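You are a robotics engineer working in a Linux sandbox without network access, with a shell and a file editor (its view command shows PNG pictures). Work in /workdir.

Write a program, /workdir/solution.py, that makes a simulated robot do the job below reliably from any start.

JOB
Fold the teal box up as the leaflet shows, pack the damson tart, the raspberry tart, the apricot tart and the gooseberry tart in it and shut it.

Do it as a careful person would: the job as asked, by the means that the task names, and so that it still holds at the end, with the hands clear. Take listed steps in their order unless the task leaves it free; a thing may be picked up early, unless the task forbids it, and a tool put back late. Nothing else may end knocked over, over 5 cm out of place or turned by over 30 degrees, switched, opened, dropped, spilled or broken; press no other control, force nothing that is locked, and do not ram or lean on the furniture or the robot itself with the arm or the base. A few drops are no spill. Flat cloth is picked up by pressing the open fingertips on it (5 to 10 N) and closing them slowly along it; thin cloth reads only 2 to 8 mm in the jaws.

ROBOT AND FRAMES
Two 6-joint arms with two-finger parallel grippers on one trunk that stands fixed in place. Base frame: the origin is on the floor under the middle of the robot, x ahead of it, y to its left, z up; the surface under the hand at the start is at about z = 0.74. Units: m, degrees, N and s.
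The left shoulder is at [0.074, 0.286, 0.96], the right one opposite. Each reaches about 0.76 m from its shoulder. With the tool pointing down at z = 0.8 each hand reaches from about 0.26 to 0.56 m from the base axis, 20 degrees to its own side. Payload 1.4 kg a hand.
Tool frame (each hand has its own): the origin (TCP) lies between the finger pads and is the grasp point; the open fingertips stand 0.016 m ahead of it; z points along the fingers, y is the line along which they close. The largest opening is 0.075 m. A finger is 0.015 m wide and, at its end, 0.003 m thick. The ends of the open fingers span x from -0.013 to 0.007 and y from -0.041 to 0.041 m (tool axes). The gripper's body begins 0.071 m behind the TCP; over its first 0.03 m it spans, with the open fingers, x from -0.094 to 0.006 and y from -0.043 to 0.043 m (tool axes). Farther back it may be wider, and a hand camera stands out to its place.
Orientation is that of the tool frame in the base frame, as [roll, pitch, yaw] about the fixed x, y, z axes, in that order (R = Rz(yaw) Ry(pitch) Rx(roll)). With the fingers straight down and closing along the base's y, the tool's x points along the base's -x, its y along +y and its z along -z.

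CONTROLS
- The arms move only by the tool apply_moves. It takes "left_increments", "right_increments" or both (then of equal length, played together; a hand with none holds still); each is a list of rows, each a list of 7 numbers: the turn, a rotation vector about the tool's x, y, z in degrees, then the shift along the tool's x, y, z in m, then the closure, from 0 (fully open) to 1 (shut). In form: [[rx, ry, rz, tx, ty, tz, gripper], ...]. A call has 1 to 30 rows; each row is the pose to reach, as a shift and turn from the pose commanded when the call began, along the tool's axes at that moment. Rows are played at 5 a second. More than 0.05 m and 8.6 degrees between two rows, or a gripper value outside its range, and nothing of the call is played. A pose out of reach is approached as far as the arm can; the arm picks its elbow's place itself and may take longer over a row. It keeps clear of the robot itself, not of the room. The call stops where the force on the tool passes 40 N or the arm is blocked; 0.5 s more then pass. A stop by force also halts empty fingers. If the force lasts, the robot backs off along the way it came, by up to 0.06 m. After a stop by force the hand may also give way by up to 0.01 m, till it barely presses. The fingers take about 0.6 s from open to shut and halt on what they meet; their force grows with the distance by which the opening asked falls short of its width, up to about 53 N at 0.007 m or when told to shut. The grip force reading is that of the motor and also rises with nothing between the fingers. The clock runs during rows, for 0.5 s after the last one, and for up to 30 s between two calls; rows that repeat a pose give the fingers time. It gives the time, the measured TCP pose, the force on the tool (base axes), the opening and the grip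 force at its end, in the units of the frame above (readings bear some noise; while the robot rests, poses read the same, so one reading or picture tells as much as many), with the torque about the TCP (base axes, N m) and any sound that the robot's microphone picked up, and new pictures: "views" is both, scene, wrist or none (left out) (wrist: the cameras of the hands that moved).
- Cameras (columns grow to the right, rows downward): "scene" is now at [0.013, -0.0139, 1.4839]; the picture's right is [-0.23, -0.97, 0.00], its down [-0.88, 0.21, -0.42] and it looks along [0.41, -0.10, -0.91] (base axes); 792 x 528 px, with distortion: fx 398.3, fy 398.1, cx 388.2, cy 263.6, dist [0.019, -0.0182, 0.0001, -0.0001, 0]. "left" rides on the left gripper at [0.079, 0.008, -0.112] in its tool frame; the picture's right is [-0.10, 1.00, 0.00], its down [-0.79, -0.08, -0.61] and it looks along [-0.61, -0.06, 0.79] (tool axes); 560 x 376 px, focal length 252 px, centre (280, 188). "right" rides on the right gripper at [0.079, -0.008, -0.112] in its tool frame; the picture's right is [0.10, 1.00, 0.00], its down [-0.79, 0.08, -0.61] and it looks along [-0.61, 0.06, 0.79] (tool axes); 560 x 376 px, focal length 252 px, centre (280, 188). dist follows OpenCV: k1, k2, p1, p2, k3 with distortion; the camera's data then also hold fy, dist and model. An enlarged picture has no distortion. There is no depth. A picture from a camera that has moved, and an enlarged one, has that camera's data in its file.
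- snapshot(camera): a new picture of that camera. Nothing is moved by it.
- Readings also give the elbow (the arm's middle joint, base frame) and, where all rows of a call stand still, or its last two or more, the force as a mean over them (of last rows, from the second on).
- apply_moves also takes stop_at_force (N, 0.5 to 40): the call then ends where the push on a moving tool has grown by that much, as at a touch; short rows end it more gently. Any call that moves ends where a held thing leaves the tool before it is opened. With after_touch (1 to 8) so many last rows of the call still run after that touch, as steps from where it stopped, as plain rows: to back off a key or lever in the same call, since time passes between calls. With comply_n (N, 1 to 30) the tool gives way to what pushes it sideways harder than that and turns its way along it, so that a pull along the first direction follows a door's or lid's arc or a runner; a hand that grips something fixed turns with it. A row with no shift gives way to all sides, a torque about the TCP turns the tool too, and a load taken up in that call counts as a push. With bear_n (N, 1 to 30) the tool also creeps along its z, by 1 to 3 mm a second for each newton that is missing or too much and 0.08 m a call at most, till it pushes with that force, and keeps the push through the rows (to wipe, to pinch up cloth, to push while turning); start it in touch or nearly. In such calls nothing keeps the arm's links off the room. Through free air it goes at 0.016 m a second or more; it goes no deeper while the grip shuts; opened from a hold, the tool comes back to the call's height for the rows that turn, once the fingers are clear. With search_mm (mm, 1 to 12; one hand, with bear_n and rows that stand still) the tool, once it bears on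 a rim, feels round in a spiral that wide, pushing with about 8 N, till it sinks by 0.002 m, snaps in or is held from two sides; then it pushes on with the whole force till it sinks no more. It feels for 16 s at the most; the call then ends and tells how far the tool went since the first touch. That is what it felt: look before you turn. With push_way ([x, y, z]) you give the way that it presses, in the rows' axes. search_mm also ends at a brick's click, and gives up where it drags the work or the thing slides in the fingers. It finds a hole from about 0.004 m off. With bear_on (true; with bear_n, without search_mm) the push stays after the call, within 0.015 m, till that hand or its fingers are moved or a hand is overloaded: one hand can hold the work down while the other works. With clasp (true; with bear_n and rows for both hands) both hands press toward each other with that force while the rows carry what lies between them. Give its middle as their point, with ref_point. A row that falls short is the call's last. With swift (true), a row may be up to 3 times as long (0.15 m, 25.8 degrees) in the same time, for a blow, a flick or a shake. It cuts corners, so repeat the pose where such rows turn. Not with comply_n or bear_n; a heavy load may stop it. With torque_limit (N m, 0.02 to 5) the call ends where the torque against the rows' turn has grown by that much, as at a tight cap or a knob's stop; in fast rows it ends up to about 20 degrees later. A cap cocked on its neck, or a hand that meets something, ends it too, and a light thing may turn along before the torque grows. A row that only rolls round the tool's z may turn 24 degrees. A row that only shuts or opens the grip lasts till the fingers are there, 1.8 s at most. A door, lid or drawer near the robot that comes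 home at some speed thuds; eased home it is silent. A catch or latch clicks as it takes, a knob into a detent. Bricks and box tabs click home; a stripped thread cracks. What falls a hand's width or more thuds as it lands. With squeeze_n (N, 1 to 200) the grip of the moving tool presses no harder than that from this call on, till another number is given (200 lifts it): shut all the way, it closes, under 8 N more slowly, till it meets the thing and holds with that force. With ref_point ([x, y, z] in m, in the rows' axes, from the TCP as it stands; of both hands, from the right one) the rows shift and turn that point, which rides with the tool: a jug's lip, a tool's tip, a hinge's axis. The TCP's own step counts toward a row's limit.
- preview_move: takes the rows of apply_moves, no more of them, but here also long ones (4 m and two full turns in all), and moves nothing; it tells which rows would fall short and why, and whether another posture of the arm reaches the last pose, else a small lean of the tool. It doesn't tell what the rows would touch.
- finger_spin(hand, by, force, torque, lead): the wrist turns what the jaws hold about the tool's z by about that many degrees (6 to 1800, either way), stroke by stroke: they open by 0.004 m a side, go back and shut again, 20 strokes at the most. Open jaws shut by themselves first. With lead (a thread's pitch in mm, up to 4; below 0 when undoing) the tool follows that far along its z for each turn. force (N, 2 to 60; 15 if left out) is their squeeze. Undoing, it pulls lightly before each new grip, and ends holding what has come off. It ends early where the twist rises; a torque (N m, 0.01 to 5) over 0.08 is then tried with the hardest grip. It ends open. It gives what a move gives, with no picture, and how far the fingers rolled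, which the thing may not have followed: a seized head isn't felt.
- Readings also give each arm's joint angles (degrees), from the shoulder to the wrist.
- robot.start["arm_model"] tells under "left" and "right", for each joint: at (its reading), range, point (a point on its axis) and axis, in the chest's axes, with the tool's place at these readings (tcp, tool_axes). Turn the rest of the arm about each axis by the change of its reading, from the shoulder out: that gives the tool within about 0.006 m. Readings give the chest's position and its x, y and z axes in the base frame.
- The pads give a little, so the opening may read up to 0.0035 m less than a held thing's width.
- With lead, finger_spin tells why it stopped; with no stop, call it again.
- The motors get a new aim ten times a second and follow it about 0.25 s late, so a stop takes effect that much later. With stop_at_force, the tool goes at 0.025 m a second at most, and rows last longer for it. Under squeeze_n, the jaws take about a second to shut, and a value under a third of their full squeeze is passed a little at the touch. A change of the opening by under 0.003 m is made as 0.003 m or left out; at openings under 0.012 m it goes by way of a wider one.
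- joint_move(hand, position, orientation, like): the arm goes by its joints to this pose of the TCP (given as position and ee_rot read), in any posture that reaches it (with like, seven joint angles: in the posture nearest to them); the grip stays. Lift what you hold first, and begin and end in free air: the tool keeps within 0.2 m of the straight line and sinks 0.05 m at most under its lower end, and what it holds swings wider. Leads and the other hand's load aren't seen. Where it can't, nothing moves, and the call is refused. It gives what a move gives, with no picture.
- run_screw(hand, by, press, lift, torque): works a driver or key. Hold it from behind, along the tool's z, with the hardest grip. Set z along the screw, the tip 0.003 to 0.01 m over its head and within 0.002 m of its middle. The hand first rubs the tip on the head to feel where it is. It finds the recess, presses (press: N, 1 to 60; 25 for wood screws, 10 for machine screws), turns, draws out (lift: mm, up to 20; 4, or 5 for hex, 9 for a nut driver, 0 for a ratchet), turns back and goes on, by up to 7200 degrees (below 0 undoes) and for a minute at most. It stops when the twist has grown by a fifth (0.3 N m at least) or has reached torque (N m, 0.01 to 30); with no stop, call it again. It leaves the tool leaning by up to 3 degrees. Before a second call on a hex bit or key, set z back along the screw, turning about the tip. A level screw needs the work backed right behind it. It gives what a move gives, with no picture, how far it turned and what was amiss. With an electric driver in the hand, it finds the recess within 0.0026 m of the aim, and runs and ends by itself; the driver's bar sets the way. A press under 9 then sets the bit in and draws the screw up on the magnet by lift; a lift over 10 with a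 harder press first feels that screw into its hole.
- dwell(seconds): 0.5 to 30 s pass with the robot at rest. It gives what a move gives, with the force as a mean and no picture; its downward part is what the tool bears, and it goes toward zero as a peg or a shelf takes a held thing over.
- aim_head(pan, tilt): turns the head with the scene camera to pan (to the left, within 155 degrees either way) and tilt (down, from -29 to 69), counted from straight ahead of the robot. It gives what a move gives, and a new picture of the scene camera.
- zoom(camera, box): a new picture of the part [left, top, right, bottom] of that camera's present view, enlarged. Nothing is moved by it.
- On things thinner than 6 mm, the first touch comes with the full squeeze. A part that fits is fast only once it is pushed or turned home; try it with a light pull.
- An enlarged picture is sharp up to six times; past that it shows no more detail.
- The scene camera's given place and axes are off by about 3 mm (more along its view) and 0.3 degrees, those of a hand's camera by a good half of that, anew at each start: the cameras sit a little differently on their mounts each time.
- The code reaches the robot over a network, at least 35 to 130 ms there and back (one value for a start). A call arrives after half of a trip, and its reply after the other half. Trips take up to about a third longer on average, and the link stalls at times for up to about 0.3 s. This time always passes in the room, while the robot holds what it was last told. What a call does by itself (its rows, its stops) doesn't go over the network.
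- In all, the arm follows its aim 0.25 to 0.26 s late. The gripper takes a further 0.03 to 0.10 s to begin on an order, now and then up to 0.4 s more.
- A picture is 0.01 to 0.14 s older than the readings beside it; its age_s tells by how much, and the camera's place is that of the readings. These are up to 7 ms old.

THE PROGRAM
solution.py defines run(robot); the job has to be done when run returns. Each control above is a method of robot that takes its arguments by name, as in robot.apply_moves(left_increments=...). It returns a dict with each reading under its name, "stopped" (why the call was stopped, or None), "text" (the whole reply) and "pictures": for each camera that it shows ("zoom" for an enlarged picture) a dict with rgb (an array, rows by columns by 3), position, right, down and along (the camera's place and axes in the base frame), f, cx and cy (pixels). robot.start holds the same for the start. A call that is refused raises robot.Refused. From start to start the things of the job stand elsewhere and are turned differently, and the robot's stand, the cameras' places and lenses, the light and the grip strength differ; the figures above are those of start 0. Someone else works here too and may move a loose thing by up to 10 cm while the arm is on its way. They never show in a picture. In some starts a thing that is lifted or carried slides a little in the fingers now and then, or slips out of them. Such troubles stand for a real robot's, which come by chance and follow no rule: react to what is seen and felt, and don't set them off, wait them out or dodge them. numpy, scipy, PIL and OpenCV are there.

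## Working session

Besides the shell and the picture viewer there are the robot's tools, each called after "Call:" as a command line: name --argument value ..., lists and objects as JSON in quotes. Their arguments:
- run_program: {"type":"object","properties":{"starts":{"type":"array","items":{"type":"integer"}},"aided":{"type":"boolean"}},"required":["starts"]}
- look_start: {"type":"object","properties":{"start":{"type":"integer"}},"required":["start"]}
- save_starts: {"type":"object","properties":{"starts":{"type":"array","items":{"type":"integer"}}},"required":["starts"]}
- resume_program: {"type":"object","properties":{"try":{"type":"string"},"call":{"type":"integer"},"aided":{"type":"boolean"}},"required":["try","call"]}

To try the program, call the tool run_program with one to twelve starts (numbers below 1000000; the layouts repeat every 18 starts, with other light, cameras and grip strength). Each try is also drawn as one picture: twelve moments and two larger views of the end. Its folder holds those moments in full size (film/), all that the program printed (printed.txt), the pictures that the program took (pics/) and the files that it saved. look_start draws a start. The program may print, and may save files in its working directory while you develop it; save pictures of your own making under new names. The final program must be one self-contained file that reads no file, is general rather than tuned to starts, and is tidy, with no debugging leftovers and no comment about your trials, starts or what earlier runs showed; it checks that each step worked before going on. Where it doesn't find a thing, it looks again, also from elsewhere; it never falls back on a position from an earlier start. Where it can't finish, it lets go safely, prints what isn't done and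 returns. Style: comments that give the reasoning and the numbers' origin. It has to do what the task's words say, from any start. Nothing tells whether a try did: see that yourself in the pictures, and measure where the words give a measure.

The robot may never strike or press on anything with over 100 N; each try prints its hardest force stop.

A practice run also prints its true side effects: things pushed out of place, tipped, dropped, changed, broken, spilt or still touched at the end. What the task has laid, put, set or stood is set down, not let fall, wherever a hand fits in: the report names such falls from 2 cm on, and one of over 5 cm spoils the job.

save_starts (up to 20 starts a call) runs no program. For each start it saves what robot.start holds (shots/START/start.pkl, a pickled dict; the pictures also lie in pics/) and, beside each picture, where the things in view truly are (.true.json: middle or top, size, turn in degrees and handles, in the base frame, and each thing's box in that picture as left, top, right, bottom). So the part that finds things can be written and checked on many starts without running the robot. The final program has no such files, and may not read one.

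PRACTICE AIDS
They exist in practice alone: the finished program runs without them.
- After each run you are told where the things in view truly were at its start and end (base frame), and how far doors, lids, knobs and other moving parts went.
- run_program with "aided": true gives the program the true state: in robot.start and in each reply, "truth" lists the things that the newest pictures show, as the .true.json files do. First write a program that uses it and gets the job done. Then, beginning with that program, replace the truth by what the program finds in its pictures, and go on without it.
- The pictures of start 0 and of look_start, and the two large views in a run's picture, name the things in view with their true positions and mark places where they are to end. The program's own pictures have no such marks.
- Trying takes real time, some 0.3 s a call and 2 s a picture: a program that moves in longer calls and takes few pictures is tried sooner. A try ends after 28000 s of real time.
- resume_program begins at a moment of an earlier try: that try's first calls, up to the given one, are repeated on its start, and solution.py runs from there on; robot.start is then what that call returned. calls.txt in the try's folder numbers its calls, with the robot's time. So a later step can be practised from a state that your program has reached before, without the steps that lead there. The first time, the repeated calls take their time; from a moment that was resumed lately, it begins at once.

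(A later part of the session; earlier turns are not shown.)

```bash
cd /workdir && cat paths.py
```

```text
# ---------------------------------------------------------------- paths of the hands, in the box's frame

FRONT_PANELS = ("front", "top", "inner", "fearL", "fearR")
AMPLE = 8.0  # so much room, in mm or in degrees of a joint, is as good as more


class Plan:
    """A path that an arm can follow, in legs of some ways each."""

    def __init__(self, merit, arm, legs):
        self.merit, self.arm, self.legs = merit, arm, legs


class Paths:
    """The paths by which a hand could do one thing, each as (cost, legs), and the panels that it has to touch."""

    def __init__(self, hands, paths, angles, touched):
        self.hands, self.card, self.paths, tools = hands, card_points(angles, touched), [], []
        for cost, legs in paths:
            ways = sum(legs, [])
            # The hand keeps the same room to the box wherever that lies.
            room = min(hand_gap(way.tool.local(way.box(self.card)), way.opening).min() for way in ways)
            if room > 0:
                self.paths.append((cost + max(5 - room, 0) / 2, len(tools), legs))
                tools += [way.tool for way in ways]
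        self.tools = Frame([tool.p for tool in tools], np.array([tool.R for tool in tools]))

    def plans(self, rig, box, things, least, other=None):
        """The plans that have the least room, first those that best keep off the joints' stops and all else."""
        def room_for(arm, ways, room):
            for way in ways:
                if room >= least:
                    room = min(room, arm.margin(way), rig.clearance(arm, way.tool, way.opening, things, other),
                               cdist(arm.bulk_at(way.tool)[1], way.box(self.card)).min() - FOREARM_RADIUS)
            return room

        if not self.paths:
            return
        costs, starts, paths = zip(*self.paths)
        found, hopes = [], []
        for arm in (getattr(rig, hand) for hand in self.hands):
            margins = np.minimum.reduceat(arm.margin(Way(box * self.tools)), starts)
            hopes += [(min(margin, AMPLE), cost - min(costs), arm, legs) for margin, cost, legs in zip(margins, costs, paths)]
        for room, cost, arm, legs in sorted((hope for hope in hopes if hope[0] >= least), key=lambda hope: hope[1] - hope[0]):
            while found and found[-1].merit >= room - cost:
                yield found.pop()
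            legs = [[way.on(box) for way in leg] for leg in legs]
            if (room := room_for(arm, sum(legs, []), room)) >= least:
                found = sorted([Plan(room - cost, arm, legs)] + found, key=lambda plan: plan.merit)
        yield from found[::-1]


def hold(point, heading, flip, pitch=0.0):
    """A grip on the faces of the card, in the flat blank's axes: where the fingers end and which way they point.

    With pitch the hand leans toward its camera's side, in the card's plane.
    """
    z = vec(cos(heading), sin(heading), 0)
    return placed((*point, 0), axes(z, flip * cross(EZ, z)) @ turn(-pitch * EY), TIP)


def leaning(lean, pitch, flip=1):
    """The fingers close along the box's y; the hand leans to the front by lean, and to its camera's side by pitch."""
    return turn(lean * EX) @ axes(-EZ, -flip * EX) @ turn(-pitch * EY)


def backed_off(way, distance):
    return Way(way.tool + -distance * way.tool.R[:, 2], way.opening, box=way.box)


def over_table(way):
    """Backed off until the fingers' corners are 2 mm over the table, on which a leaning finger would jam."""
    corners = way.tool([TIP + (x, side * (way.opening / 2 + 2.2), 0) for x in (-6, 6) for side in (1, -1)])
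    return backed_off(way, max(2 - corners[:, 2].min(), 0) / max(-way.tool.R[2, 2], 0.3))


def places_on(name):
    """Where along its crease a panel may be taken, each with its cost."""
    middle, span = {"side": (0, 60), "wing": (228, 30), "flap": (0, 40)}[name[:4]]
    return (0, middle), (1, middle - span), (1, middle + span)


def pinching(name, angles):
    """Raise a panel that lies on the table, far enough for a finger to get under it.

    One finger presses on the card inside the crease, the other squeezes the panel's edge, and the hand
    rolls about the first. The forces stay within the hand, so neither the light blank nor the soft arm
    has to take them. The edge creeps off the fingertip within seconds, so it is one quick stroke.
    """
    inset, end, length, parent = 13, 43, reach_of(name), PANELS[name][0]
    first = -atan2(CARD + 0.3, inset + length)  # rolled back at first, so that the outer finger reaches the table
    press, push = 29, 6  # at a friction of 0.6 the inner finger then bears a squeeze of 17 N

    def chord(angle):
        """From the inner fingertip to the lower corner of the edge: how far out and how far up."""
        return inset + length * cos(angle) + CARD / 2 * sin(angle), length * sin(angle) - CARD / 2 * (1 + cos(angle))

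    out, up = chord(max(angles[name], 0))
    on_pad = max(up * cos(first) - out * sin(first), 0)
    stroke = []
    for out, up in map(chord, np.linspace(max(angles[name], 0), end, 9)):
        width = np.sqrt(out ** 2 + up ** 2 - on_pad ** 2)
        stroke.append((atan2(up, out) - atan2(on_pad, width), width))
    (_, width), (last, narrow) = stroke[0], stroke[-1]
    wide = min(width + 12, FULL_OPENING)

    def path(along, finger):
        crease = panel_frame(parent, angles) * crease_frame(name, along)

        def way(roll, width, opening, press=0.0, push=0.0, lift=0.0):
            at = fingertip(finger, width)
            R = turn(roll * EY) @ axes(-EZ, finger * EY)
            return Way(crease * placed((inset, 0, CARD / 2 + lift), R, at), opening, crease.R @ vec(push, 0, -press), at)

        spread = first * width / wide, wide, wide
        return ([way(*spread, lift=12)], [way(*spread, lift=-1), way(*spread, press)],
                [way(first, width, width - 2, press, push)], [way(roll, w, w, press, push) for roll, w in stroke[1:]],
                [way(last, narrow + 14, narrow + 14, 8)],
                [way(last, narrow + 14, narrow + 14, lift=-1), way(last / 2, narrow + 14, narrow + 14, lift=45)])

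    return Paths(("left",), [(cost, path(along, finger)) for cost, along in places_on(name) for finger in (1, -1)],
                 angles, family(name) + [parent])


def edge_grips(name, angles):
    """Grips (cost, hold, angle) over a panel's outer edge. The panel comes to that angle as the fingers close."""
    start, length, grips = angles[name], reach_of(name), []
    aloft = PANELS[name][0] == "lid"
    choice = (0, 10, 20) if name == "flap" else (25, 40, 55, 62, 70, 80) if aloft else (55, 62, 70, 80)
    for angle in sorted({max(start, angle) for angle in choice}):
        if angle - start > 56:  # with a friction of 0.6 the fingers would squeeze the panel out
            continue
        depth = 20 if aloft else min(25, (length * sin(start) - 3) / sin(angle))
        for cost, along in places_on(name):
            crease = crease_frame(name, along)
            grips += [(cost + (angle - start) / 12 + abs(pitch) / 12,
                       hold(crease((depth - length, 0, 0))[:2], crease.yaw, flip, pitch), angle)
                      for flip in (1, -1) for pitch in ((-35, -20, 0, 20, 35) if aloft else (0, 25))]
    return grips


def ear_grips(name, angles):
    """Grips on an ear from above. The fingers widen to one side, and have to stay clear of the side wall."""
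    across, along, grips = (1 if name[-1] == "R" else -1), (1 if name[0] == "b" else -1), []
    for flip in (1, -1):
        outward = hold((0, 0), 90 + 90 * across, flip).R[1, 0] * along < 0
        point = (across * (SIDE_EDGE - 24), along * (EAR_CREASE + (28 if outward else 42)))
        grips += [((not outward) + pitch / 8, hold(point, 90 + 90 * across, flip, pitch), angles[name])
                  for pitch in ((0, 15) if outward else (0,))]
    return grips


def handling(name, angles, grip, angle, out, back):
    """Take a panel by its faces, bring it through two legs of (its angle, the box's pose, press) and let it go."""
    def panel(angle):
        return panel_frame(name, {**angles, name: angle})

    def way(angle, box=Frame(), press=0.0):
        return Way(box * panel(angle) * grip, 0, -press * EZ, box=box)

    # The panel lies aslant between the open fingers, its edge on the outer pad.
    crease = crease_frame(name)
    edge = crease((-reach_of(name), crease.local(grip(TIP))[1], 0))
    depth = min(np.linalg.norm(edge - grip(TIP)), 30)
    opening = depth * abs(np.tan(np.radians(angle - angles[name]))) + 24
    shift = panel(angles[name])(edge) - panel(angle)(edge) + panel(angle).R[:, 2] * (opening / 2 - 12)
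    around, last = Way(way(angle).tool + shift, opening), way(*back[-1])
    return ([backed_off(around, depth + 15)], [over_table(Way(around.tool, opening - less)) for less in (0, 18)],
            [way(*point) for point in out], [way(*point) for point in back],
            [backed_off(Way(last.tool, 42, box=last.box), depth + 15)])


def bending(name, angles, press=5.0):
    """Turn a panel about its crease, while the table keeps the rest from turning.

    It springs back by four tenths, so it goes as far as its neighbours allow. A lid that stands up is laid on
    the table meanwhile, by rocking the box.
    """
    # A side that lies low gives too short a grip for the whole way, so it is first brought half up.
    # The flap is left at 70 degrees: its spring against the front wall is what holds the lid shut.
    end = {"side": 134 if angles[name] > 28 else 90, "fear": 150, "bear": 150, "wing": 148, "flap": 122}[name[:4]]
    rest = max(angles[name], KEPT * end)
    rock = angles["back"] + angles["lid"] if PANELS[name][0] == "lid" else 0

    def path(grip, angle):
        upright, first = max(angle, 80), 0 if rock else press / 2
        out = [(angle, Frame(), first), (upright, Frame(), first)]
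        out += [(upright, rocked(t * rock), t * press / 3) for t in (0.25, 0.5, 0.75, 1) if rock]
        out += [(a, rocked(rock), press) for a in np.linspace(upright, end, 7)[1:]]
        back = [(a, rocked(rock)) for a in np.linspace(end, rest, 5)[1:]] + [(rest, rocked(t * rock)) for t in (0.67, 0.33, 0) if rock]
        return handling(name, angles, grip, angle, out, back)

    grips = ear_grips(name, angles) if "ear" in name else edge_grips(name, angles)
    return Paths(("left",), [(cost, path(grip, angle)) for cost, grip, angle in grips], angles, family(name))


def by_the_front(angles, hands, height, out, back):
    """Grip the double wall from above, down to a height, and bring the box through two legs of (pose, press)."""
    def path(grip):
        def leg(points):
            return [Way(box * grip, 0, -press * EZ, box=box) for box, press in points]

        last = back[-1][0]
        return [Way(grip + 45 * EZ, 36)], [Way(grip, 36)], leg(out), leg(back), [Way(last * grip + 45 * EZ, 36, box=last)]

    return Paths(hands, [(abs(along) / 20 + abs(pitch) / 12, path(placed((along, 3.3 - END_CREASE, height), leaning(0, pitch, flip), TIP)))
                         for along in (-30, 0, 30) for flip in (1, -1) for pitch in (-30, -15, 0, 15, 30, 45)], angles, FRONT_PANELS)


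def hauling(angles, poses):
    """Slide the box through some poses by its double wall."""
    return by_the_front(angles, ("left", "right"), TART_HEIGHT + 11, [(box, 0) for box in poses], [(poses[-1], 0)])


def carrying(angles, poses):
    """Slide the box through some poses by the side that stands higher."""
    name = "sideR" if angles["sideR"] > angles["sideL"] + 20 else "sideL"

    def path(grip, angle):
        press = (angle - angles[name]) / 20  # against the crease's spring
        return handling(name, angles, grip, angle, [(angle, box, press) for box in poses], [(angle, poses[-1], press)])

    return Paths(("left",), [(cost, path(grip, angle)) for cost, grip, angle in edge_grips(name, angles)], angles, family(name))


def dragging(angles, poses):
    """Slide the blank under the shut fingertips, which hold on it better than it does on the table."""
    def path(x, heading, pitch):
        corner = lowest_corner(pitch)

        def way(box, lift, press=0.0, push=0.0):
            force = push * unit(poses[-1].p + 1e-6) - press * EZ
            return Way(box * placed((x, 30, CARD + lift), turn(heading * EZ) @ leaning(0, pitch), corner), 0, force, corner, box)

        return [way(poses[0], 25)], [way(box, 0, 8, min(i, 3)) for i, box in enumerate(poses)], [way(poses[-1], 25)]

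    return Paths(("left", "right"), [(pitch / 12 - x / 40, path(x, heading, pitch)) for x in (0, -55)
                                     for heading in (-45, 0, 45) for pitch in (0, 15, 30)], angles, ["base", "back"])


def tipping(angles):
    """Stand the tray on the back wall and set it down again: the table does the bending, and the lid comes up."""
    rocks = np.linspace(0, 82, 13)
    return by_the_front(angles, ("left",), 17, [(rocked(a), 1 + a / 12) for a in rocks],
                        [(rocked(a), max(a - 35, 0) / 6) for a in rocks[-2::-1]])


def holding(angles):
    """Grip a side near its back end, and tip the blank about its far end if a finger doesn't fit under the near one."""
    tipped = rocked(6.5 if angles["front"] + angles["top"] + angles["inner"] < 35 else 0, FLAP_EDGE)

    def path(name, flip, pitch):
        crease = crease_frame(name, 60)
        grip = hold(crease((25 - WALL, 0, 0))[:2], crease.yaw, flip * crease.R[0, 0], flip * pitch)
        at, upright = panel_frame(name, angles) * grip, panel_frame(name, {name: 90}) * grip
        return [Way(at + 45 * EZ, 30)], [Way(at, 30)], [Way(tipped * upright, 0, box=tipped)], [Way(upright, 0, -5 * EZ)]

    # The hand leans to the back, out of the other one's way.
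    return Paths(("left",), [(cost + (name == "sideR"), path(name, flip, pitch)) for name in ("sideL", "sideR")
                             for cost, flip, pitch in ((0, 1, 35), (0, -1, 20), (1, 1, 20), (1, -1, 5))], angles, ["sideL", "sideR"])


def rolling(angles):
    """Lift the front wall against the ears, wipe the inner wall over them, squeeze it to the front wall and draw it down.

    The front wall has to stand upright before the inner wall meets the ears, or it drags them along.
    The points are the inner fingertip's y and z, the lean, the opening, the push and the press.
    """
    wipe = [(-55, 69, 35, 45, 4, 4), (-46, 50, 17, 45, 3, 5), (-44, 33, 0, 45, 2, 5), (-50, 17, 0, 38, 1, 3), (-60, 5, 0, 28, 0, 1)]
    if angles["front"] > 80:
        hover, down, roll = (-63, 80, 0, 40), [(-63, 12, 0, 40)], [(-63, 6, 0, 40)]
    elif angles["top"] + angles["inner"] > 45:  # a wall that has sprung back is stood up by the outer finger
        hover, down = (-155, 100, 40, 75), [(-155, 60, 40, 75)]
        roll = [(-93, 63, 40, 75), (-68, 70, 40, 75, 1), (-35, 81, 40, 75, 3)] + wipe
    else:
        hover, down = (-205, 48, 40, 0), [(-200, 18, 40, 0), (-164, 16, 40, 0)]
        roll = [(-164, 50, 40, 0, 0, -1), (-148, 70, 40, 0, 1, -1), (-120, 76, 40, 0, 2), (-90, 80, 35, 45, 3), (-70, 79, 35, 45, 4, 2)] + wipe

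    def path(x, pitch):
        def way(y, z, lean, opening, push=0.0, press=0.0):
            at = fingertip(1, opening)
            return Way(placed((x, y, z), leaning(lean, pitch), at), opening, (0, push, -press), at)

        # The tabs would jam on the base short of their slots. The hand leans out, so that its pad lifts the inner wall.
        low = 6 + 6 * sin(pitch)
        rock = [way(-82, low - 2 + lean / 4, lean, 0) for lean in (0, 0, 7, 7, 7, 0)]
        seat = [way(-83, low, 0, 0, 0, press) for press in (24, 24, 0)]
        # The jaws leave wide open and go high, so that they miss a wall that springs up again.
        away = [way(-46, z, 0, FULL_OPENING) for z in (low + 3, low + 3, 100)]
        return ([way(*hover)], [way(*point) for point in down], [way(*point) for point in roll + [(-74, 5, 0, 14)]],
                rock, [way(-76, low + 7, 0, 15)], seat, away)

    return Paths(("right",), [(pitch / 10 - x / 15, path(x, pitch)) for x in (0, -20) for pitch in (0, 15, 25, 35, 42)],
                 angles, FRONT_PANELS + ("base",))


def pressing(angles, force, hand, y=3.5 - END_CREASE):
    """The shut fingertips bear on the top of the double wall, lying across it so as not to miss it, or on the lid.

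    They touch before they press: the aim for a force lies to the side, too, where the hand leans.
    """
    def path(x, lean, pitch, quarter):
        corner = lowest_corner(-lean * quarter)

        def way(z, press=0.0):
            return Way(placed((x, y - lean / 35, z), leaning(lean, pitch) @ turn(quarter * EZ), corner), 0, -press * EZ, corner)

        return [way(80)], [way(56), way(49), way(49), way(51, force)]

    # The right hand leans to the front, out of the left one's way.
    places = itertools.product((0, -45, 45), (25, 35, 43)) if hand == "right" else [(0, 0)]
    return Paths((hand,), [(lean / 8 + abs(x) / 90 + pitch / 15, path(x, lean, pitch, quarter)) for x, lean in places
                           for pitch in (0, 15, 30) for quarter in (-90, 90)], angles, (*FRONT_PANELS, *family("lid")))


# The hands close in on the flap and the back wall, go down with the lid, and ease off once the flap is in.
# Each entry is the lid's angle, how far the hands have closed in, and the share of their push.
TUCK = ([(68, t, t) for t in np.linspace(0, 1, 6)] + [(lid, 1, 1) for lid in np.arange(68, 83, 1.25)]
        + [(83 + 4 * t, 1, 1 - t) for t in (0.2, 0.4, 0.6, 0.8, 1, 1)])


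def flap_push(angles):
    """What it takes to hold the flap at 110 degrees; the edge clears the wall from 96 on."""
    return 0.075 * (110 - min(angles["flap"], 70))


def tucking(angles):
    """The fingers straddle the double wall, so that the box stays while the lid comes over. Then they push the flap in.

    The flap would else land on the wall. They hold it just past the upright, and go down with it.
    """
    def path(lean, pitch):
        R = leaning(lean, pitch)

        def astride(z, opening):
            return Way(placed((0, 5.5 - END_CREASE, z), R, TIP), opening)

        def on_flap(lid, near, share):
            flap = panel_frame("flap", {"back": 90, "lid": lid, "flap": 186 - lid})
            lever = min(30, flap((0, FLAP_CREASE, 0))[2] - WALL - 8)
            point = flap((0, FLAP_CREASE + lever, -CARD / 2)) + (1 - near) * vec(0, -28, 8)
            return Way(placed(point, R, TIP + 2.2 * EY), 0, share * flap_push(angles) * EY)

        return ([astride(80, 42)], [astride(38, 42), astride(38, 42), astride(38, 21)],
                [backed_off(astride(38, 24), 45), on_flap(TUCK[0][0], -0.6, 0)],
                [on_flap(*entry) for entry in TUCK], [backed_off(on_flap(*TUCK[-1]), 40)])

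    return Paths(("right",), [(abs(lean - 38) / 5 + pitch / 12, path(lean, pitch)) for lean in (33, 38, 45) for pitch in (0, 15, 30)],
                 angles, FRONT_PANELS)


def closing(angles):
    """A finger pushes the lid over from behind. The back wall's crease is the softer, so that wall comes up first.

    Then the hand opens, and its other finger stands behind that wall: the table alone wouldn't bear the push on the flap.
    """
    first = angles["back"], angles["lid"]

    def path(flip, pitch):
        def way(back, lid, along, lean, up=0.0, off=0.0, press=0.0, push=0.0):
            at = lowest_corner(pitch * (not up)) + (0, -flip * (2.2 + up / 6), -up)
            lid = panel_frame("lid", {"back": max(back, first[0]), "lid": max(lid, first[1])})
            return Way(placed(lid((0, LID_CREASE + along, -CARD / 2 - off)), leaning(-lean, pitch, flip), at), 0, (0, -push, -press), at)

        def spanning(lid, near=0.0, share=0.0, press=3.5, off=0.0, height=36.0):
            at = lowest_corner(pitch) - flip * FULL_OPENING / 2 * EY
            point = panel_frame("lid", {"back": 90, "lid": lid})((0, LID_CREASE + 44 + lid / 5 + 13 * near, -CARD / 2))
            lean = np.degrees(np.arcsin((point[2] - height) / FULL_OPENING))
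            force = 0, -max(share * flap_push(angles), press * cos(lid)), -press
            return Way(placed(point + off * EZ, leaning(-lean, pitch, flip), at), FULL_OPENING, force, at)

        if sum(first) < 60:  # a low lid is lifted on the finger's back
            up = [way(*first, 195, 50, 20, 10), way(*first, 166, 50, 20), way(55, 3, 164, 50, 20), way(75, 6, 164, 45, 20),
                  way(88, 8, 140, 38), way(90, 18, 130, 25), way(90, 32, 115, 12), way(90, 45, 98, 5), way(90, 54, 85, 3)]
        else:  # one that has been bent before is pushed near its crease, or the wings would come down on the ears
            up = [way(*first, 42, 42, off=20), way(*first, 42, 42), way(70, 45, 42, 30, push=1), way(90, 54, 45, 3, push=2)]
        return (up[:1], up[1:] + [spanning(58, height=64)], [spanning(*entry) for entry in TUCK], [spanning(90, press=7.5)],
                [spanning(90, press=0, off=off) for off in (6, 50)])

    return Paths(("left",), [(abs(pitch) / 12, path(flip, pitch)) for flip in (1, -1) for pitch in (0, 15, 30, -15)],
                 angles, family("back"))


def tart_grip(place, heading, pitch):
    """The pads are on the tart's middle, and the fingers' lowest corner is 4 mm over its underside."""
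    return placed(place + (4 + 7 * cos(pitch) + 6 * sin(pitch)) * EZ, turn(heading * EZ) @ leaning(0, pitch), (0, 0, 9))


class Packing:
    """The paths by which some tarts, given by their places, could be carried into the box one after the other."""

    NARROW = TART_WIDTH + 10  # the opening between the walls and the other tarts
    # Pastry keeps a dent from 7 N on. The jaws bear on it from 48 mm, and it yields 1.2 mm to a newton:
    # so it is safe even if their force overshoots.
    TIGHT = 42.0

    def __init__(self, tarts, packed, angles):
        self.tarts, self.card = tarts, np.vstack([card_points(angles)] + [TART_SKIN + place for place in packed])
        self.spots = [spot for spot in SPOTS if all(np.linalg.norm(spot - place) > TART_WIDTH + 2 for place in packed)]

    def plans(self, rig, box, things, least):
        """The plan for the first tart, if all have one. The spots that are hardest to reach are filled first."""
        card, spots, plans = box(self.card), [tuple(box(spot)) for spot in self.spots], []

        def around(place):
            return np.vstack([card, things[(things[:, 2] > place[2] + 2) & (np.hypot(*(things - place)[:, :2].T) > 30)]])

        @functools.cache
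        def grip(arm, pitch, place):
            """The best (room, heading, opening) at a place."""
            points, found = around(place), []
            opening = self.NARROW if np.abs(box.local(place)).max() < END_CREASE else FULL_OPENING
            for heading in sorted(range(-120, 121, 15), key=abs):
                tools, room = [tart_grip(place + rise * EZ, heading - 15 * arm.side, pitch) for rise in (0, 20, 45, 65)], AMPLE
                for tool in tools[::-1]:
                    if room >= least:
                        room = min(room, arm.margin(Way(tool)))
                        room = min(room, rig.clearance(arm, tool, opening, points) + 2) if room >= least else room
                if room >= least:
                    found.append((room - abs(heading) / 60, heading - 15 * arm.side, opening))
                if found and max(found)[0] > AMPLE - abs(heading) / 60 - 1:
                    break
            return max(found, default=None)

        def carry(arm, pitch, start, spot):
            (_, first, opening), (_, last, _) = grip(arm, pitch, tuple(start)), grip(arm, pitch, spot)

            def way(place, t, opening=self.TIGHT):
                return Way(tart_grip(place, first + t * (last - first), pitch), opening)

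            # No higher than the other tarts and the walls ask for, so that a slip would be a short fall.
            low, high, points = [], [], around(start)
            for t in np.linspace(0, 1, int(np.linalg.norm(spot - start) / 24) + 2):
                place = start + t * (spot - start)
                if np.abs(box.local(place)[:2]).max() < END_CREASE + TART_WIDTH / 2 + 34:
                    high.append(way(vec(*place[:2], TABLE + WALL + 12), t))
                else:
                    low.append(way(vec(*place[:2], TABLE + BOARD + TART_HEIGHT + 10), t))
            if all(arm.margin(way) > least / 2 and rig.clearance(arm, way.tool, TART_WIDTH, points) > least for way in low + high):
                # The pose over the spot is repeated, or the arm would cut that corner.
                return ([way(start + 45 * EZ, 0, opening)], [way(start, 0, opening)], low,
                        high + high[-1:] + [way(spot + 20 * EZ, 1)], [way(spot - EZ / 2, 1)], [way(spot + 65 * EZ, 1, self.NARROW)])

        for start in self.tarts:
            options = []
            for arm, pitch in itertools.product((rig.right, rig.left), (0, 12, 24, 36, 44)):
                pick = grip(arm, pitch, tuple(start))
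                for spot in spots if pick else ():
                    if put := grip(arm, pitch, spot):
                        merit = min(pick[0], put[0]) - pitch / 8
                        options.append((merit + np.linalg.norm(spot - arm.foot((60, 300 * arm.side, TABLE))) / 8, merit, arm, pitch, spot))
            for _, merit, arm, pitch, spot in sorted(options, key=lambda option: -option[0]):
                if legs := carry(arm, pitch, start, spot):
                    plans.append(Plan(merit, arm, legs))
                    spots.remove(spot)
                    break
            else:
                return
        yield Plan(min(plan.merit for plan in plans), plans[0].arm, plans[0].legs)
```

```bash
cd /workdir && cat model.py && sed -n '/^# .*tart/,$p' sight.py | head -120; grep -n "^def \|^class \|    def " sight.py; ls tools; ls runs/089_start116 runs/089_start116/film
```

```text
# ---------------------------------------------------------------- the box

# The blank's outline, measured in enlarged pictures. Its frame lies on the table under the middle of
# the base: x to the right side, y to the lid. The card is 3 mm thick and folds about its middle.
CARD = 3.0
SIDE_CREASE, SIDE_EDGE = 81.5, 129.4
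EAR_CREASE, END_CREASE = 83.2, 86.6
TOP_CREASE, INNER_CREASE, INNER_EDGE = 134.8, 141.4, 186.8
LID_CREASE, FLAP_CREASE, FLAP_EDGE = 135.0, 298.0, 337.0
WING_CREASE, WING_EDGE = 76.8, 117.0
WALL = SIDE_EDGE - SIDE_CREASE
KEPT = 0.58  # a crease that is held for some seconds keeps this share of the farthest that it was bent


def both_halves(half):
    return half + [(-x, y) for x, y in half[::-1]]


def make_panels():
    """name: (the panel that it hangs on, a point of the crease, its axis, the outline anticlockwise)"""
    panels = {"base": (None, None, None, both_halves([(SIDE_CREASE, -END_CREASE), (SIDE_CREASE, END_CREASE)]))}
    panels["front"] = ("base", (0, -END_CREASE), (-1, 0),
                       both_halves([(83, -TOP_CREASE), (83, -92), (SIDE_CREASE, -END_CREASE)]))
    panels["top"] = ("front", (0, -TOP_CREASE), (-1, 0), both_halves([(79, -INNER_CREASE), (79, -TOP_CREASE)]))
    panels["inner"] = ("top", (0, -INNER_CREASE), (-1, 0), both_halves(
        [(26.5, -INNER_EDGE), (28.5, -189.8), (61, -189.8), (63, -INNER_EDGE), (76, -INNER_EDGE), (79, -INNER_CREASE)]))
    panels["back"] = ("base", (0, END_CREASE), (1, 0), both_halves([(SIDE_CREASE, END_CREASE), (SIDE_CREASE, LID_CREASE)]))
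    panels["lid"] = ("back", (0, LID_CREASE), (1, 0), both_halves([(77.7, LID_CREASE), (77.7, FLAP_CREASE)]))
    panels["flap"] = ("lid", (0, FLAP_CREASE), (1, 0), both_halves([(72.1, FLAP_CREASE), (60.6, FLAP_EDGE)]))
    for tag, s in (("R", 1), ("L", -1)):
        def sided(outline):
            return [(s * x, y) for x, y in outline[::s]]

        panels["side" + tag] = ("base", (s * SIDE_CREASE, 0), (0, -s), sided(
            [(SIDE_CREASE, -EAR_CREASE), (SIDE_EDGE, -EAR_CREASE), (SIDE_EDGE, EAR_CREASE), (SIDE_CREASE, EAR_CREASE)]))
        panels["fear" + tag] = ("side" + tag, (0, -EAR_CREASE), (-1, 0), sided(
            [(84.1, -142.7), (117.5, -142.7), (127.5, -122.7), (127.5, -EAR_CREASE), (84.1, -EAR_CREASE)]))
        panels["bear" + tag] = ("side" + tag, (0, EAR_CREASE), (1, 0), sided(
            [(84.1, EAR_CREASE), (127.5, EAR_CREASE), (127.5, 118.7), (117.5, 138.7), (84.1, 138.7)]))
        panels["wing" + tag] = ("lid", (s * WING_CREASE, 0), (0, -s), sided(
            [(WING_CREASE, 140.4), (85, 142.1), (92.8, 146.8), (101.2, 156.1), (109.5, 168.8), (WING_EDGE, 185),
             (WING_EDGE, 275.4), (WING_CREASE, 290.4)]))
    return panels


PANELS = make_panels()


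def panel_frame(name, angles):
    """The way from the flat blank (z = 0 in the card's middle) to the box's frame, for one panel."""
    parent, point, axis, _ = PANELS[name]
    if parent is None:
        return Frame((0, 0, CARD / 2))
    R, crease = turn(vec(*axis, 0) * angles.get(name, 0.0)), vec(*point, 0)
    return panel_frame(parent, angles) * Frame(crease - R @ crease, R)


def panel_frames(angles):
    return {name: panel_frame(name, angles) for name in PANELS}


def crease_frame(name, along=0.0):
    """A frame on a panel's crease, in the flat blank's axes: x away from the panel, y the crease's axis."""
    _, point, axis, _ = PANELS[name]
    y = vec(*axis, 0)
    return Frame(vec(*point, 0) + along * np.abs(y), np.stack([np.cross(y, EZ), y, EZ], 1))


def reach_of(name):
    """How far a panel's outer edge is from its crease."""
    return -crease_frame(name).local([(x, y, 0) for x, y in PANELS[name][3]])[:, 0].min()


def spread(outline, spacing=7.0):
    """Points along a panel's outline and all over it."""
    corners = np.array(outline, float)
    edges = [a + t * (b - a) for a, b in zip(corners, np.roll(corners, -1, 0))
             for t in np.arange(0, 1, spacing / 1.5 / np.linalg.norm(b - a))]
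    low, high = corners.min(0), corners.max(0)
    inside = [(x, y) for x in np.arange(low[0] + 5, high[0], 2 * spacing) for y in np.arange(low[1] + 5, high[1], 2 * spacing)
              if cv2.pointPolygonTest(corners.astype(np.float32), (x, y), False) > 0]
    return np.array([(x, y, 0) for x, y in edges + inside])


SPREAD = {name: spread(panel[3]) for name, panel in PANELS.items()}


def hangs_on(name, other):
    return name is not None and (name == other or hangs_on(PANELS[name][0], other))


def family(name):
    """A panel and all that hangs on it."""
    return [other for other in PANELS if hangs_on(other, name)]


def card_points(angles, without=()):
    """Points all over the box in its own frame, without some panels."""
    return np.vstack([frame(SPREAD[name]) for name, frame in panel_frames(angles).items() if name not in without])


def rocked(angle, about=END_CREASE):
    """The box's pose, in its own frame, with the front tipped up: about the back wall's crease, or a line beyond."""
    pivot = Frame((0, about, CARD / 2))
    return pivot * Frame(R=turn(-angle * EX)) * pivot.inverse()


TART_WIDTH, TART_HEIGHT, BOARD = 52.0, 18.0, 12.0
TART_SKIN = np.array([(r * cos(a), r * sin(a), z) for r, z in ((26, 18), (26, 8), (13, 18)) for a in range(0, 360, 20)])
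# These leave 18 mm between the tarts, and 12 mm to the lid's wings and flap.
SPOTS = [vec(x, y, CARD) for x in (-35, 35) for y in (-35, 35)]
5:def given_frame(picture):
10:class View:
13:    def __init__(self, picture, frame):
24:    def project(self, points):
28:    def at(self, image, points):
33:    def steps(self, image, points, normals, reach, fits):
52:def across_sight(eye, points, tangents):
57:def robust_step(slopes, offsets, noise, spread, drift):
72:def make_chart():
80:def make_rims():
96:def shows_teal(eye, frames, points):
113:def teal_borders(eye, box, angles, names=PANELS):
126:def border_score(view, box, angles):
138:def fit_box(view, box, angles, reaches, spread, loose=(), names=PANELS):
167:def blobs(mask, least):
173:def grown(mask, cells):
177:class TableMap:
182:    def __init__(self, view):
189:    def cells(self, points):
194:    def cover(self, box, angles):
201:    def teal_patch(self):
206:    def find_box(self, angles, near=None):
223:    def astray(self, box, angles, before):
228:    def survey(self, box, angles, extent=None):
251:def sight_box(view, box, angles, guesses):
258:    def worth(fit):
276:def tints(rgb):
282:def find_tart(view, name, middle, reach, cell, table):
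293:    def like(colour):
298:    def means(image, inner, outer):
318:class Head:
321:    def __init__(self, rig):
324:    def aim(self, gaze):
329:    def view(self, points=None, margin=15):
345:    def level(self):
363:def make_finger_edges():
377:def camera_mount(pictures, given):
393:def hand_shadow(view, mount, opening):
402:def sight_blank(view, box):
415:def difference(a, b):
420:def fit_arm(arm, shots, box):
440:        def misfits(error):
build.sh
cal.py
crop.py
dry.py
ends.py
env.py
env0.pkl
final.sh
fingerfit0.py
flat.py
handtarts.py
last.sh
mont.py
off.py
over.py
p.sh
rect.py
relook.py
scan.py
sim.py
sims.sh
sub.py
tartcache.py
tarttest.py
util.py
runs/089_start116:
calls.txt
film
film.png
pics
printed.txt
solution.py

runs/089_start116/film:
00_0s.png
01_38s.png
02_85s.png
03_128s.png
04_229s.png
05_325s.png
06_517s.png
07_742s.png
08_927s.png
09_1100s.png
10_1365s.png
11_1578s.png
```

```bash
cd /workdir && sed -n 265,362p sight.py; tail -150 runs/089_start116/calls.txt | cut -c1-170 | head -70; ls runs/089_start116/pics | tail -50 | tr '\n' ' '
```

```text
            shapes.append(shape)
    box, angles = max((fit_box(view, box, shape, (3, 2, 1.5), LEVEL_ONLY, loose)[:2] for shape in [angles] + shapes[:3]), key=worth)
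    found, missed = border_score(view, box, angles)
    return found / max(found + missed, 250), box, angles


# The colours of the fillings and the pastry in full light, as red, green and blue.
FILLINGS = {"damson": (30, 5, 7), "raspberry": (150, 8, 6), "apricot": (220, 108, 12), "gooseberry": (120, 124, 16)}
PASTRY = (195, 140, 65)


def tints(rgb):
    """Colours in units of how much they vary: the ratios of the channels tell more than the brightness."""
    red, green, blue = np.moveaxis(np.log(rgb + 12, dtype=np.float32), -1, 0)
    return np.stack([(red - green) / 0.3, (green - blue) / 0.35, red / 0.5], -1)


def find_tart(view, name, middle, reach, cell, table):
    """Where on the table a tart stands, within reach of a place at that height, and how well it fits, up to one.

    From above it is a rim of pastry round the filling, with a pastry star in the middle, all some 17 mm up.
    """
    count, half = int((reach + 27) / cell), int(27 / cell)
    offsets = np.mgrid[-count:count + 1, -count:count + 1, :1].transpose(1, 2, 3, 0)[:, :, 0] * cell
    seen = tints(np.nan_to_num(view.at(view.rgb, middle + 17 * EZ + offsets)))
    x, y = np.mgrid[-half:half + 1, -half:half + 1] * cell
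    radius, quarters = np.hypot(x, y), atan2(y, x) % 360 // 90

    def like(colour):
        """How much each cell looks like a filling, in the light or in the shade, and with the sheen that jam has."""
        looks = tints(np.array([light * vec(*colour) + sheen * vec(1, 0.8, 0.55) for light in (0.6, 1) for sheen in (0, 14, 34)]))
        return np.exp(-cdist(seen.reshape(-1, 3), looks, "sqeuclidean").min(1) / 2).reshape(seen.shape[:2])

    def means(image, inner, outer):
        """An image's mean in each quarter of a ring about each cell."""
        parts = [np.float32((radius >= inner) & (radius < outer) & (quarters == quarter)) for quarter in range(4)]
        return np.array([cv2.filter2D(np.float32(image), -1, part / part.sum()) for part in parts])

    likeness = {other: like(colour) for other, colour in FILLINGS.items()}
    filling = means(likeness[name] * (likeness[name] >= np.max(list(likeness.values()), 0)), 9, 18)
    # The board and the table have colours like these, but no star or rim stands out on them.
    step = tints(vec(*PASTRY)) - tints(vec(*FILLINGS[name]))
    star, between, rim = (means(seen @ step / (step @ step), *ring) for ring in ((0, 5), (9, 18), (21, 26)))
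    contrast = np.tanh(3 * np.maximum([star - between, rim - between], 0)).mean(1).prod(0)
    scores = np.sqrt(np.sqrt(np.abs(filling.min(0) * filling.max(0))) * contrast)
    scores *= ((middle + offsets > table[0] + 25) & (middle + offsets < table[1] - 25))[..., :2].all(2)
    best = np.unravel_index(scores.argmax(), scores.shape)
    return middle + offsets[best], scores[best]


STAND = 197.0  # the robot's stand hides the table up to here from the head


class Head:
    """The scene camera. It stays as it is aimed, so that its one error can be taken out of all pictures."""

    def __init__(self, rig):
        self.rig, self.error, self.gaze, self.picture = rig, Frame(), None, None

    def aim(self, gaze):
        if gaze != self.gaze:
            self.rig.take(self.rig.robot.aim_head(pan=gaze[0], tilt=gaze[1]))
            self.gaze, self.picture = gaze, self.rig.reply["pictures"]["scene"]

    def view(self, points=None, margin=15):
        """A new picture of some points and so many mm round them, or of all there is."""
        size = vec(*self.picture["rgb"].shape[1::-1])
        low, span = vec(0, 0), size
        if points is not None:
            local = (given_frame(self.picture) * self.error).local(points)
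            pixels = local[:, :2] / local[:, 2:] * self.picture["f"] + (self.picture["cx"], self.picture["cy"])
            border = 2 * margin * self.picture["f"] / local[:, 2].min()
            span = size * np.clip(((np.ptp(pixels, axis=0) + border) / size).max(), 1 / 6, 1)
            low = np.clip((pixels.min(0) + pixels.max(0) - span) / 2, 0, size - span)
        picture = self.rig.zoom("scene", low, low + span)
        view = View(picture, given_frame(picture) * self.error)
        hidden = view.project([(x, y, TABLE) for x, y in ((0, -600), (STAND, -600), (STAND, 600), (0, 600))])
        cv2.fillPoly(view.teal, [np.int32(hidden)], np.nan)
        return view

    def level(self):
        """Take out the camera's error, from the flat blank: it lies level on the table. Gives its place, if it is seen."""
        box = TableMap(self.view()).find_box({})
        if not box:
            return None
        view = self.view(box(card_points({})), 25)
        seen = fit_box(view, box, {}, (16, 12, 8, 5, 3, 2, 2), vec(30, 30, 6, 0.4, 0.4, 10))[0]
        found, missed = border_score(view, seen, {})
        if found <= 2 * missed:
            return None
        sight = seen.p - view.frame.p
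        box = level(*(seen.p + sight * (TABLE - seen.p[2]) / sight[2]), seen.yaw)
        self.error = self.error * view.frame.inverse() * box * seen.inverse() * view.frame
        return box


# ---------------------------------------------------------------- the hands' cameras

490 1266.3 s apply_moves
491 1267.3 s apply_moves
492 1273.0 s apply_moves
493 1273.8 s joint_move
494 1273.8 s zoom
495 1274.0 s zoom
496 1285.9 s apply_moves
497 1286.9 s dwell
498 1287.0 s zoom
499 1288.8 s apply_moves
500 1293.2 s apply_moves
501 1294.0 s apply_moves
502 1295.3 s apply_moves
503 1296.9 s apply_moves
504 1302.7 s apply_moves
505 1303.5 s joint_move
506 1303.6 s zoom
507 1303.7 s zoom
508 1311.6 s apply_moves
509 1312.7 s dwell
510 1312.7 s zoom
511 1314.6 s apply_moves
512 1317.7 s apply_moves
513 1318.5 s apply_moves
514 1320.3 s apply_moves
515 1321.8 s apply_moves
516 1327.7 s apply_moves
517 1328.4 s joint_move
518 1328.5 s zoom
519 1328.7 s zoom
520 1336.9 s apply_moves
521 1338.0 s dwell
522 1338.0 s zoom
523 1339.9 s apply_moves
524 1342.8 s apply_moves
525 1343.6 s apply_moves
526 1345.0 s apply_moves
527 1346.6 s apply_moves
528 1352.4 s apply_moves
529 1353.2 s joint_move
530 1353.2 s zoom
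531 1353.4 s zoom
532 1361.9 s apply_moves
533 1363.0 s dwell
534 1363.0 s zoom
535 1364.8 s apply_moves
536 1368.2 s apply_moves
537 1369.0 s apply_moves
538 1370.4 s apply_moves
539 1371.9 s apply_moves
540 1377.7 s apply_moves
541 1378.5 s joint_move
542 1378.6 s zoom
543 1378.7 s zoom
544 1387.0 s apply_moves
545 1388.0 s dwell
546 1388.1 s zoom
547 1389.9 s apply_moves
548 1393.4 s apply_moves
549 1394.2 s apply_moves
550 1395.6 s apply_moves
551 1397.2 s apply_moves
552 1403.0 s apply_moves
553 1403.7 s joint_move
554 1403.8 s zoom
555 1404.0 s zoom
556 1412.4 s apply_moves
557 1413.5 s dwell
558 1413.5 s zoom
559 1415.3 s apply_moves
601_zoom.json 601_zoom.png 604_zoom.json 604_zoom.png 612_zoom.json 612_zoom.png 613_zoom.json 613_zoom.png 616_zoom.json 616_zoom.png 624_zoom.json 624_zoom.png 625_zoom.json 625_zoom.png 629_zoom.json 629_zoom.png 637_zoom.json 637_zoom.png 638_zoom.json 638_zoom.png 641_zoom.json 641_zoom.png 649_zoom.json 649_zoom.png 650_zoom.json 650_zoom.png 653_zoom.json 653_zoom.png 661_zoom.json 661_zoom.png 662_zoom.json 662_zoom.png 666_zoom.json 666_zoom.png 674_zoom.json 674_zoom.png 675_zoom.json 675_zoom.png 678_zoom.json 678_zoom.png 686_zoom.json 686_zoom.png 687_zoom.json 687_zoom.png 690_zoom.json 690_zoom.png 698_zoom.json 698_zoom.png 699_zoom.json 699_zoom.png 
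```

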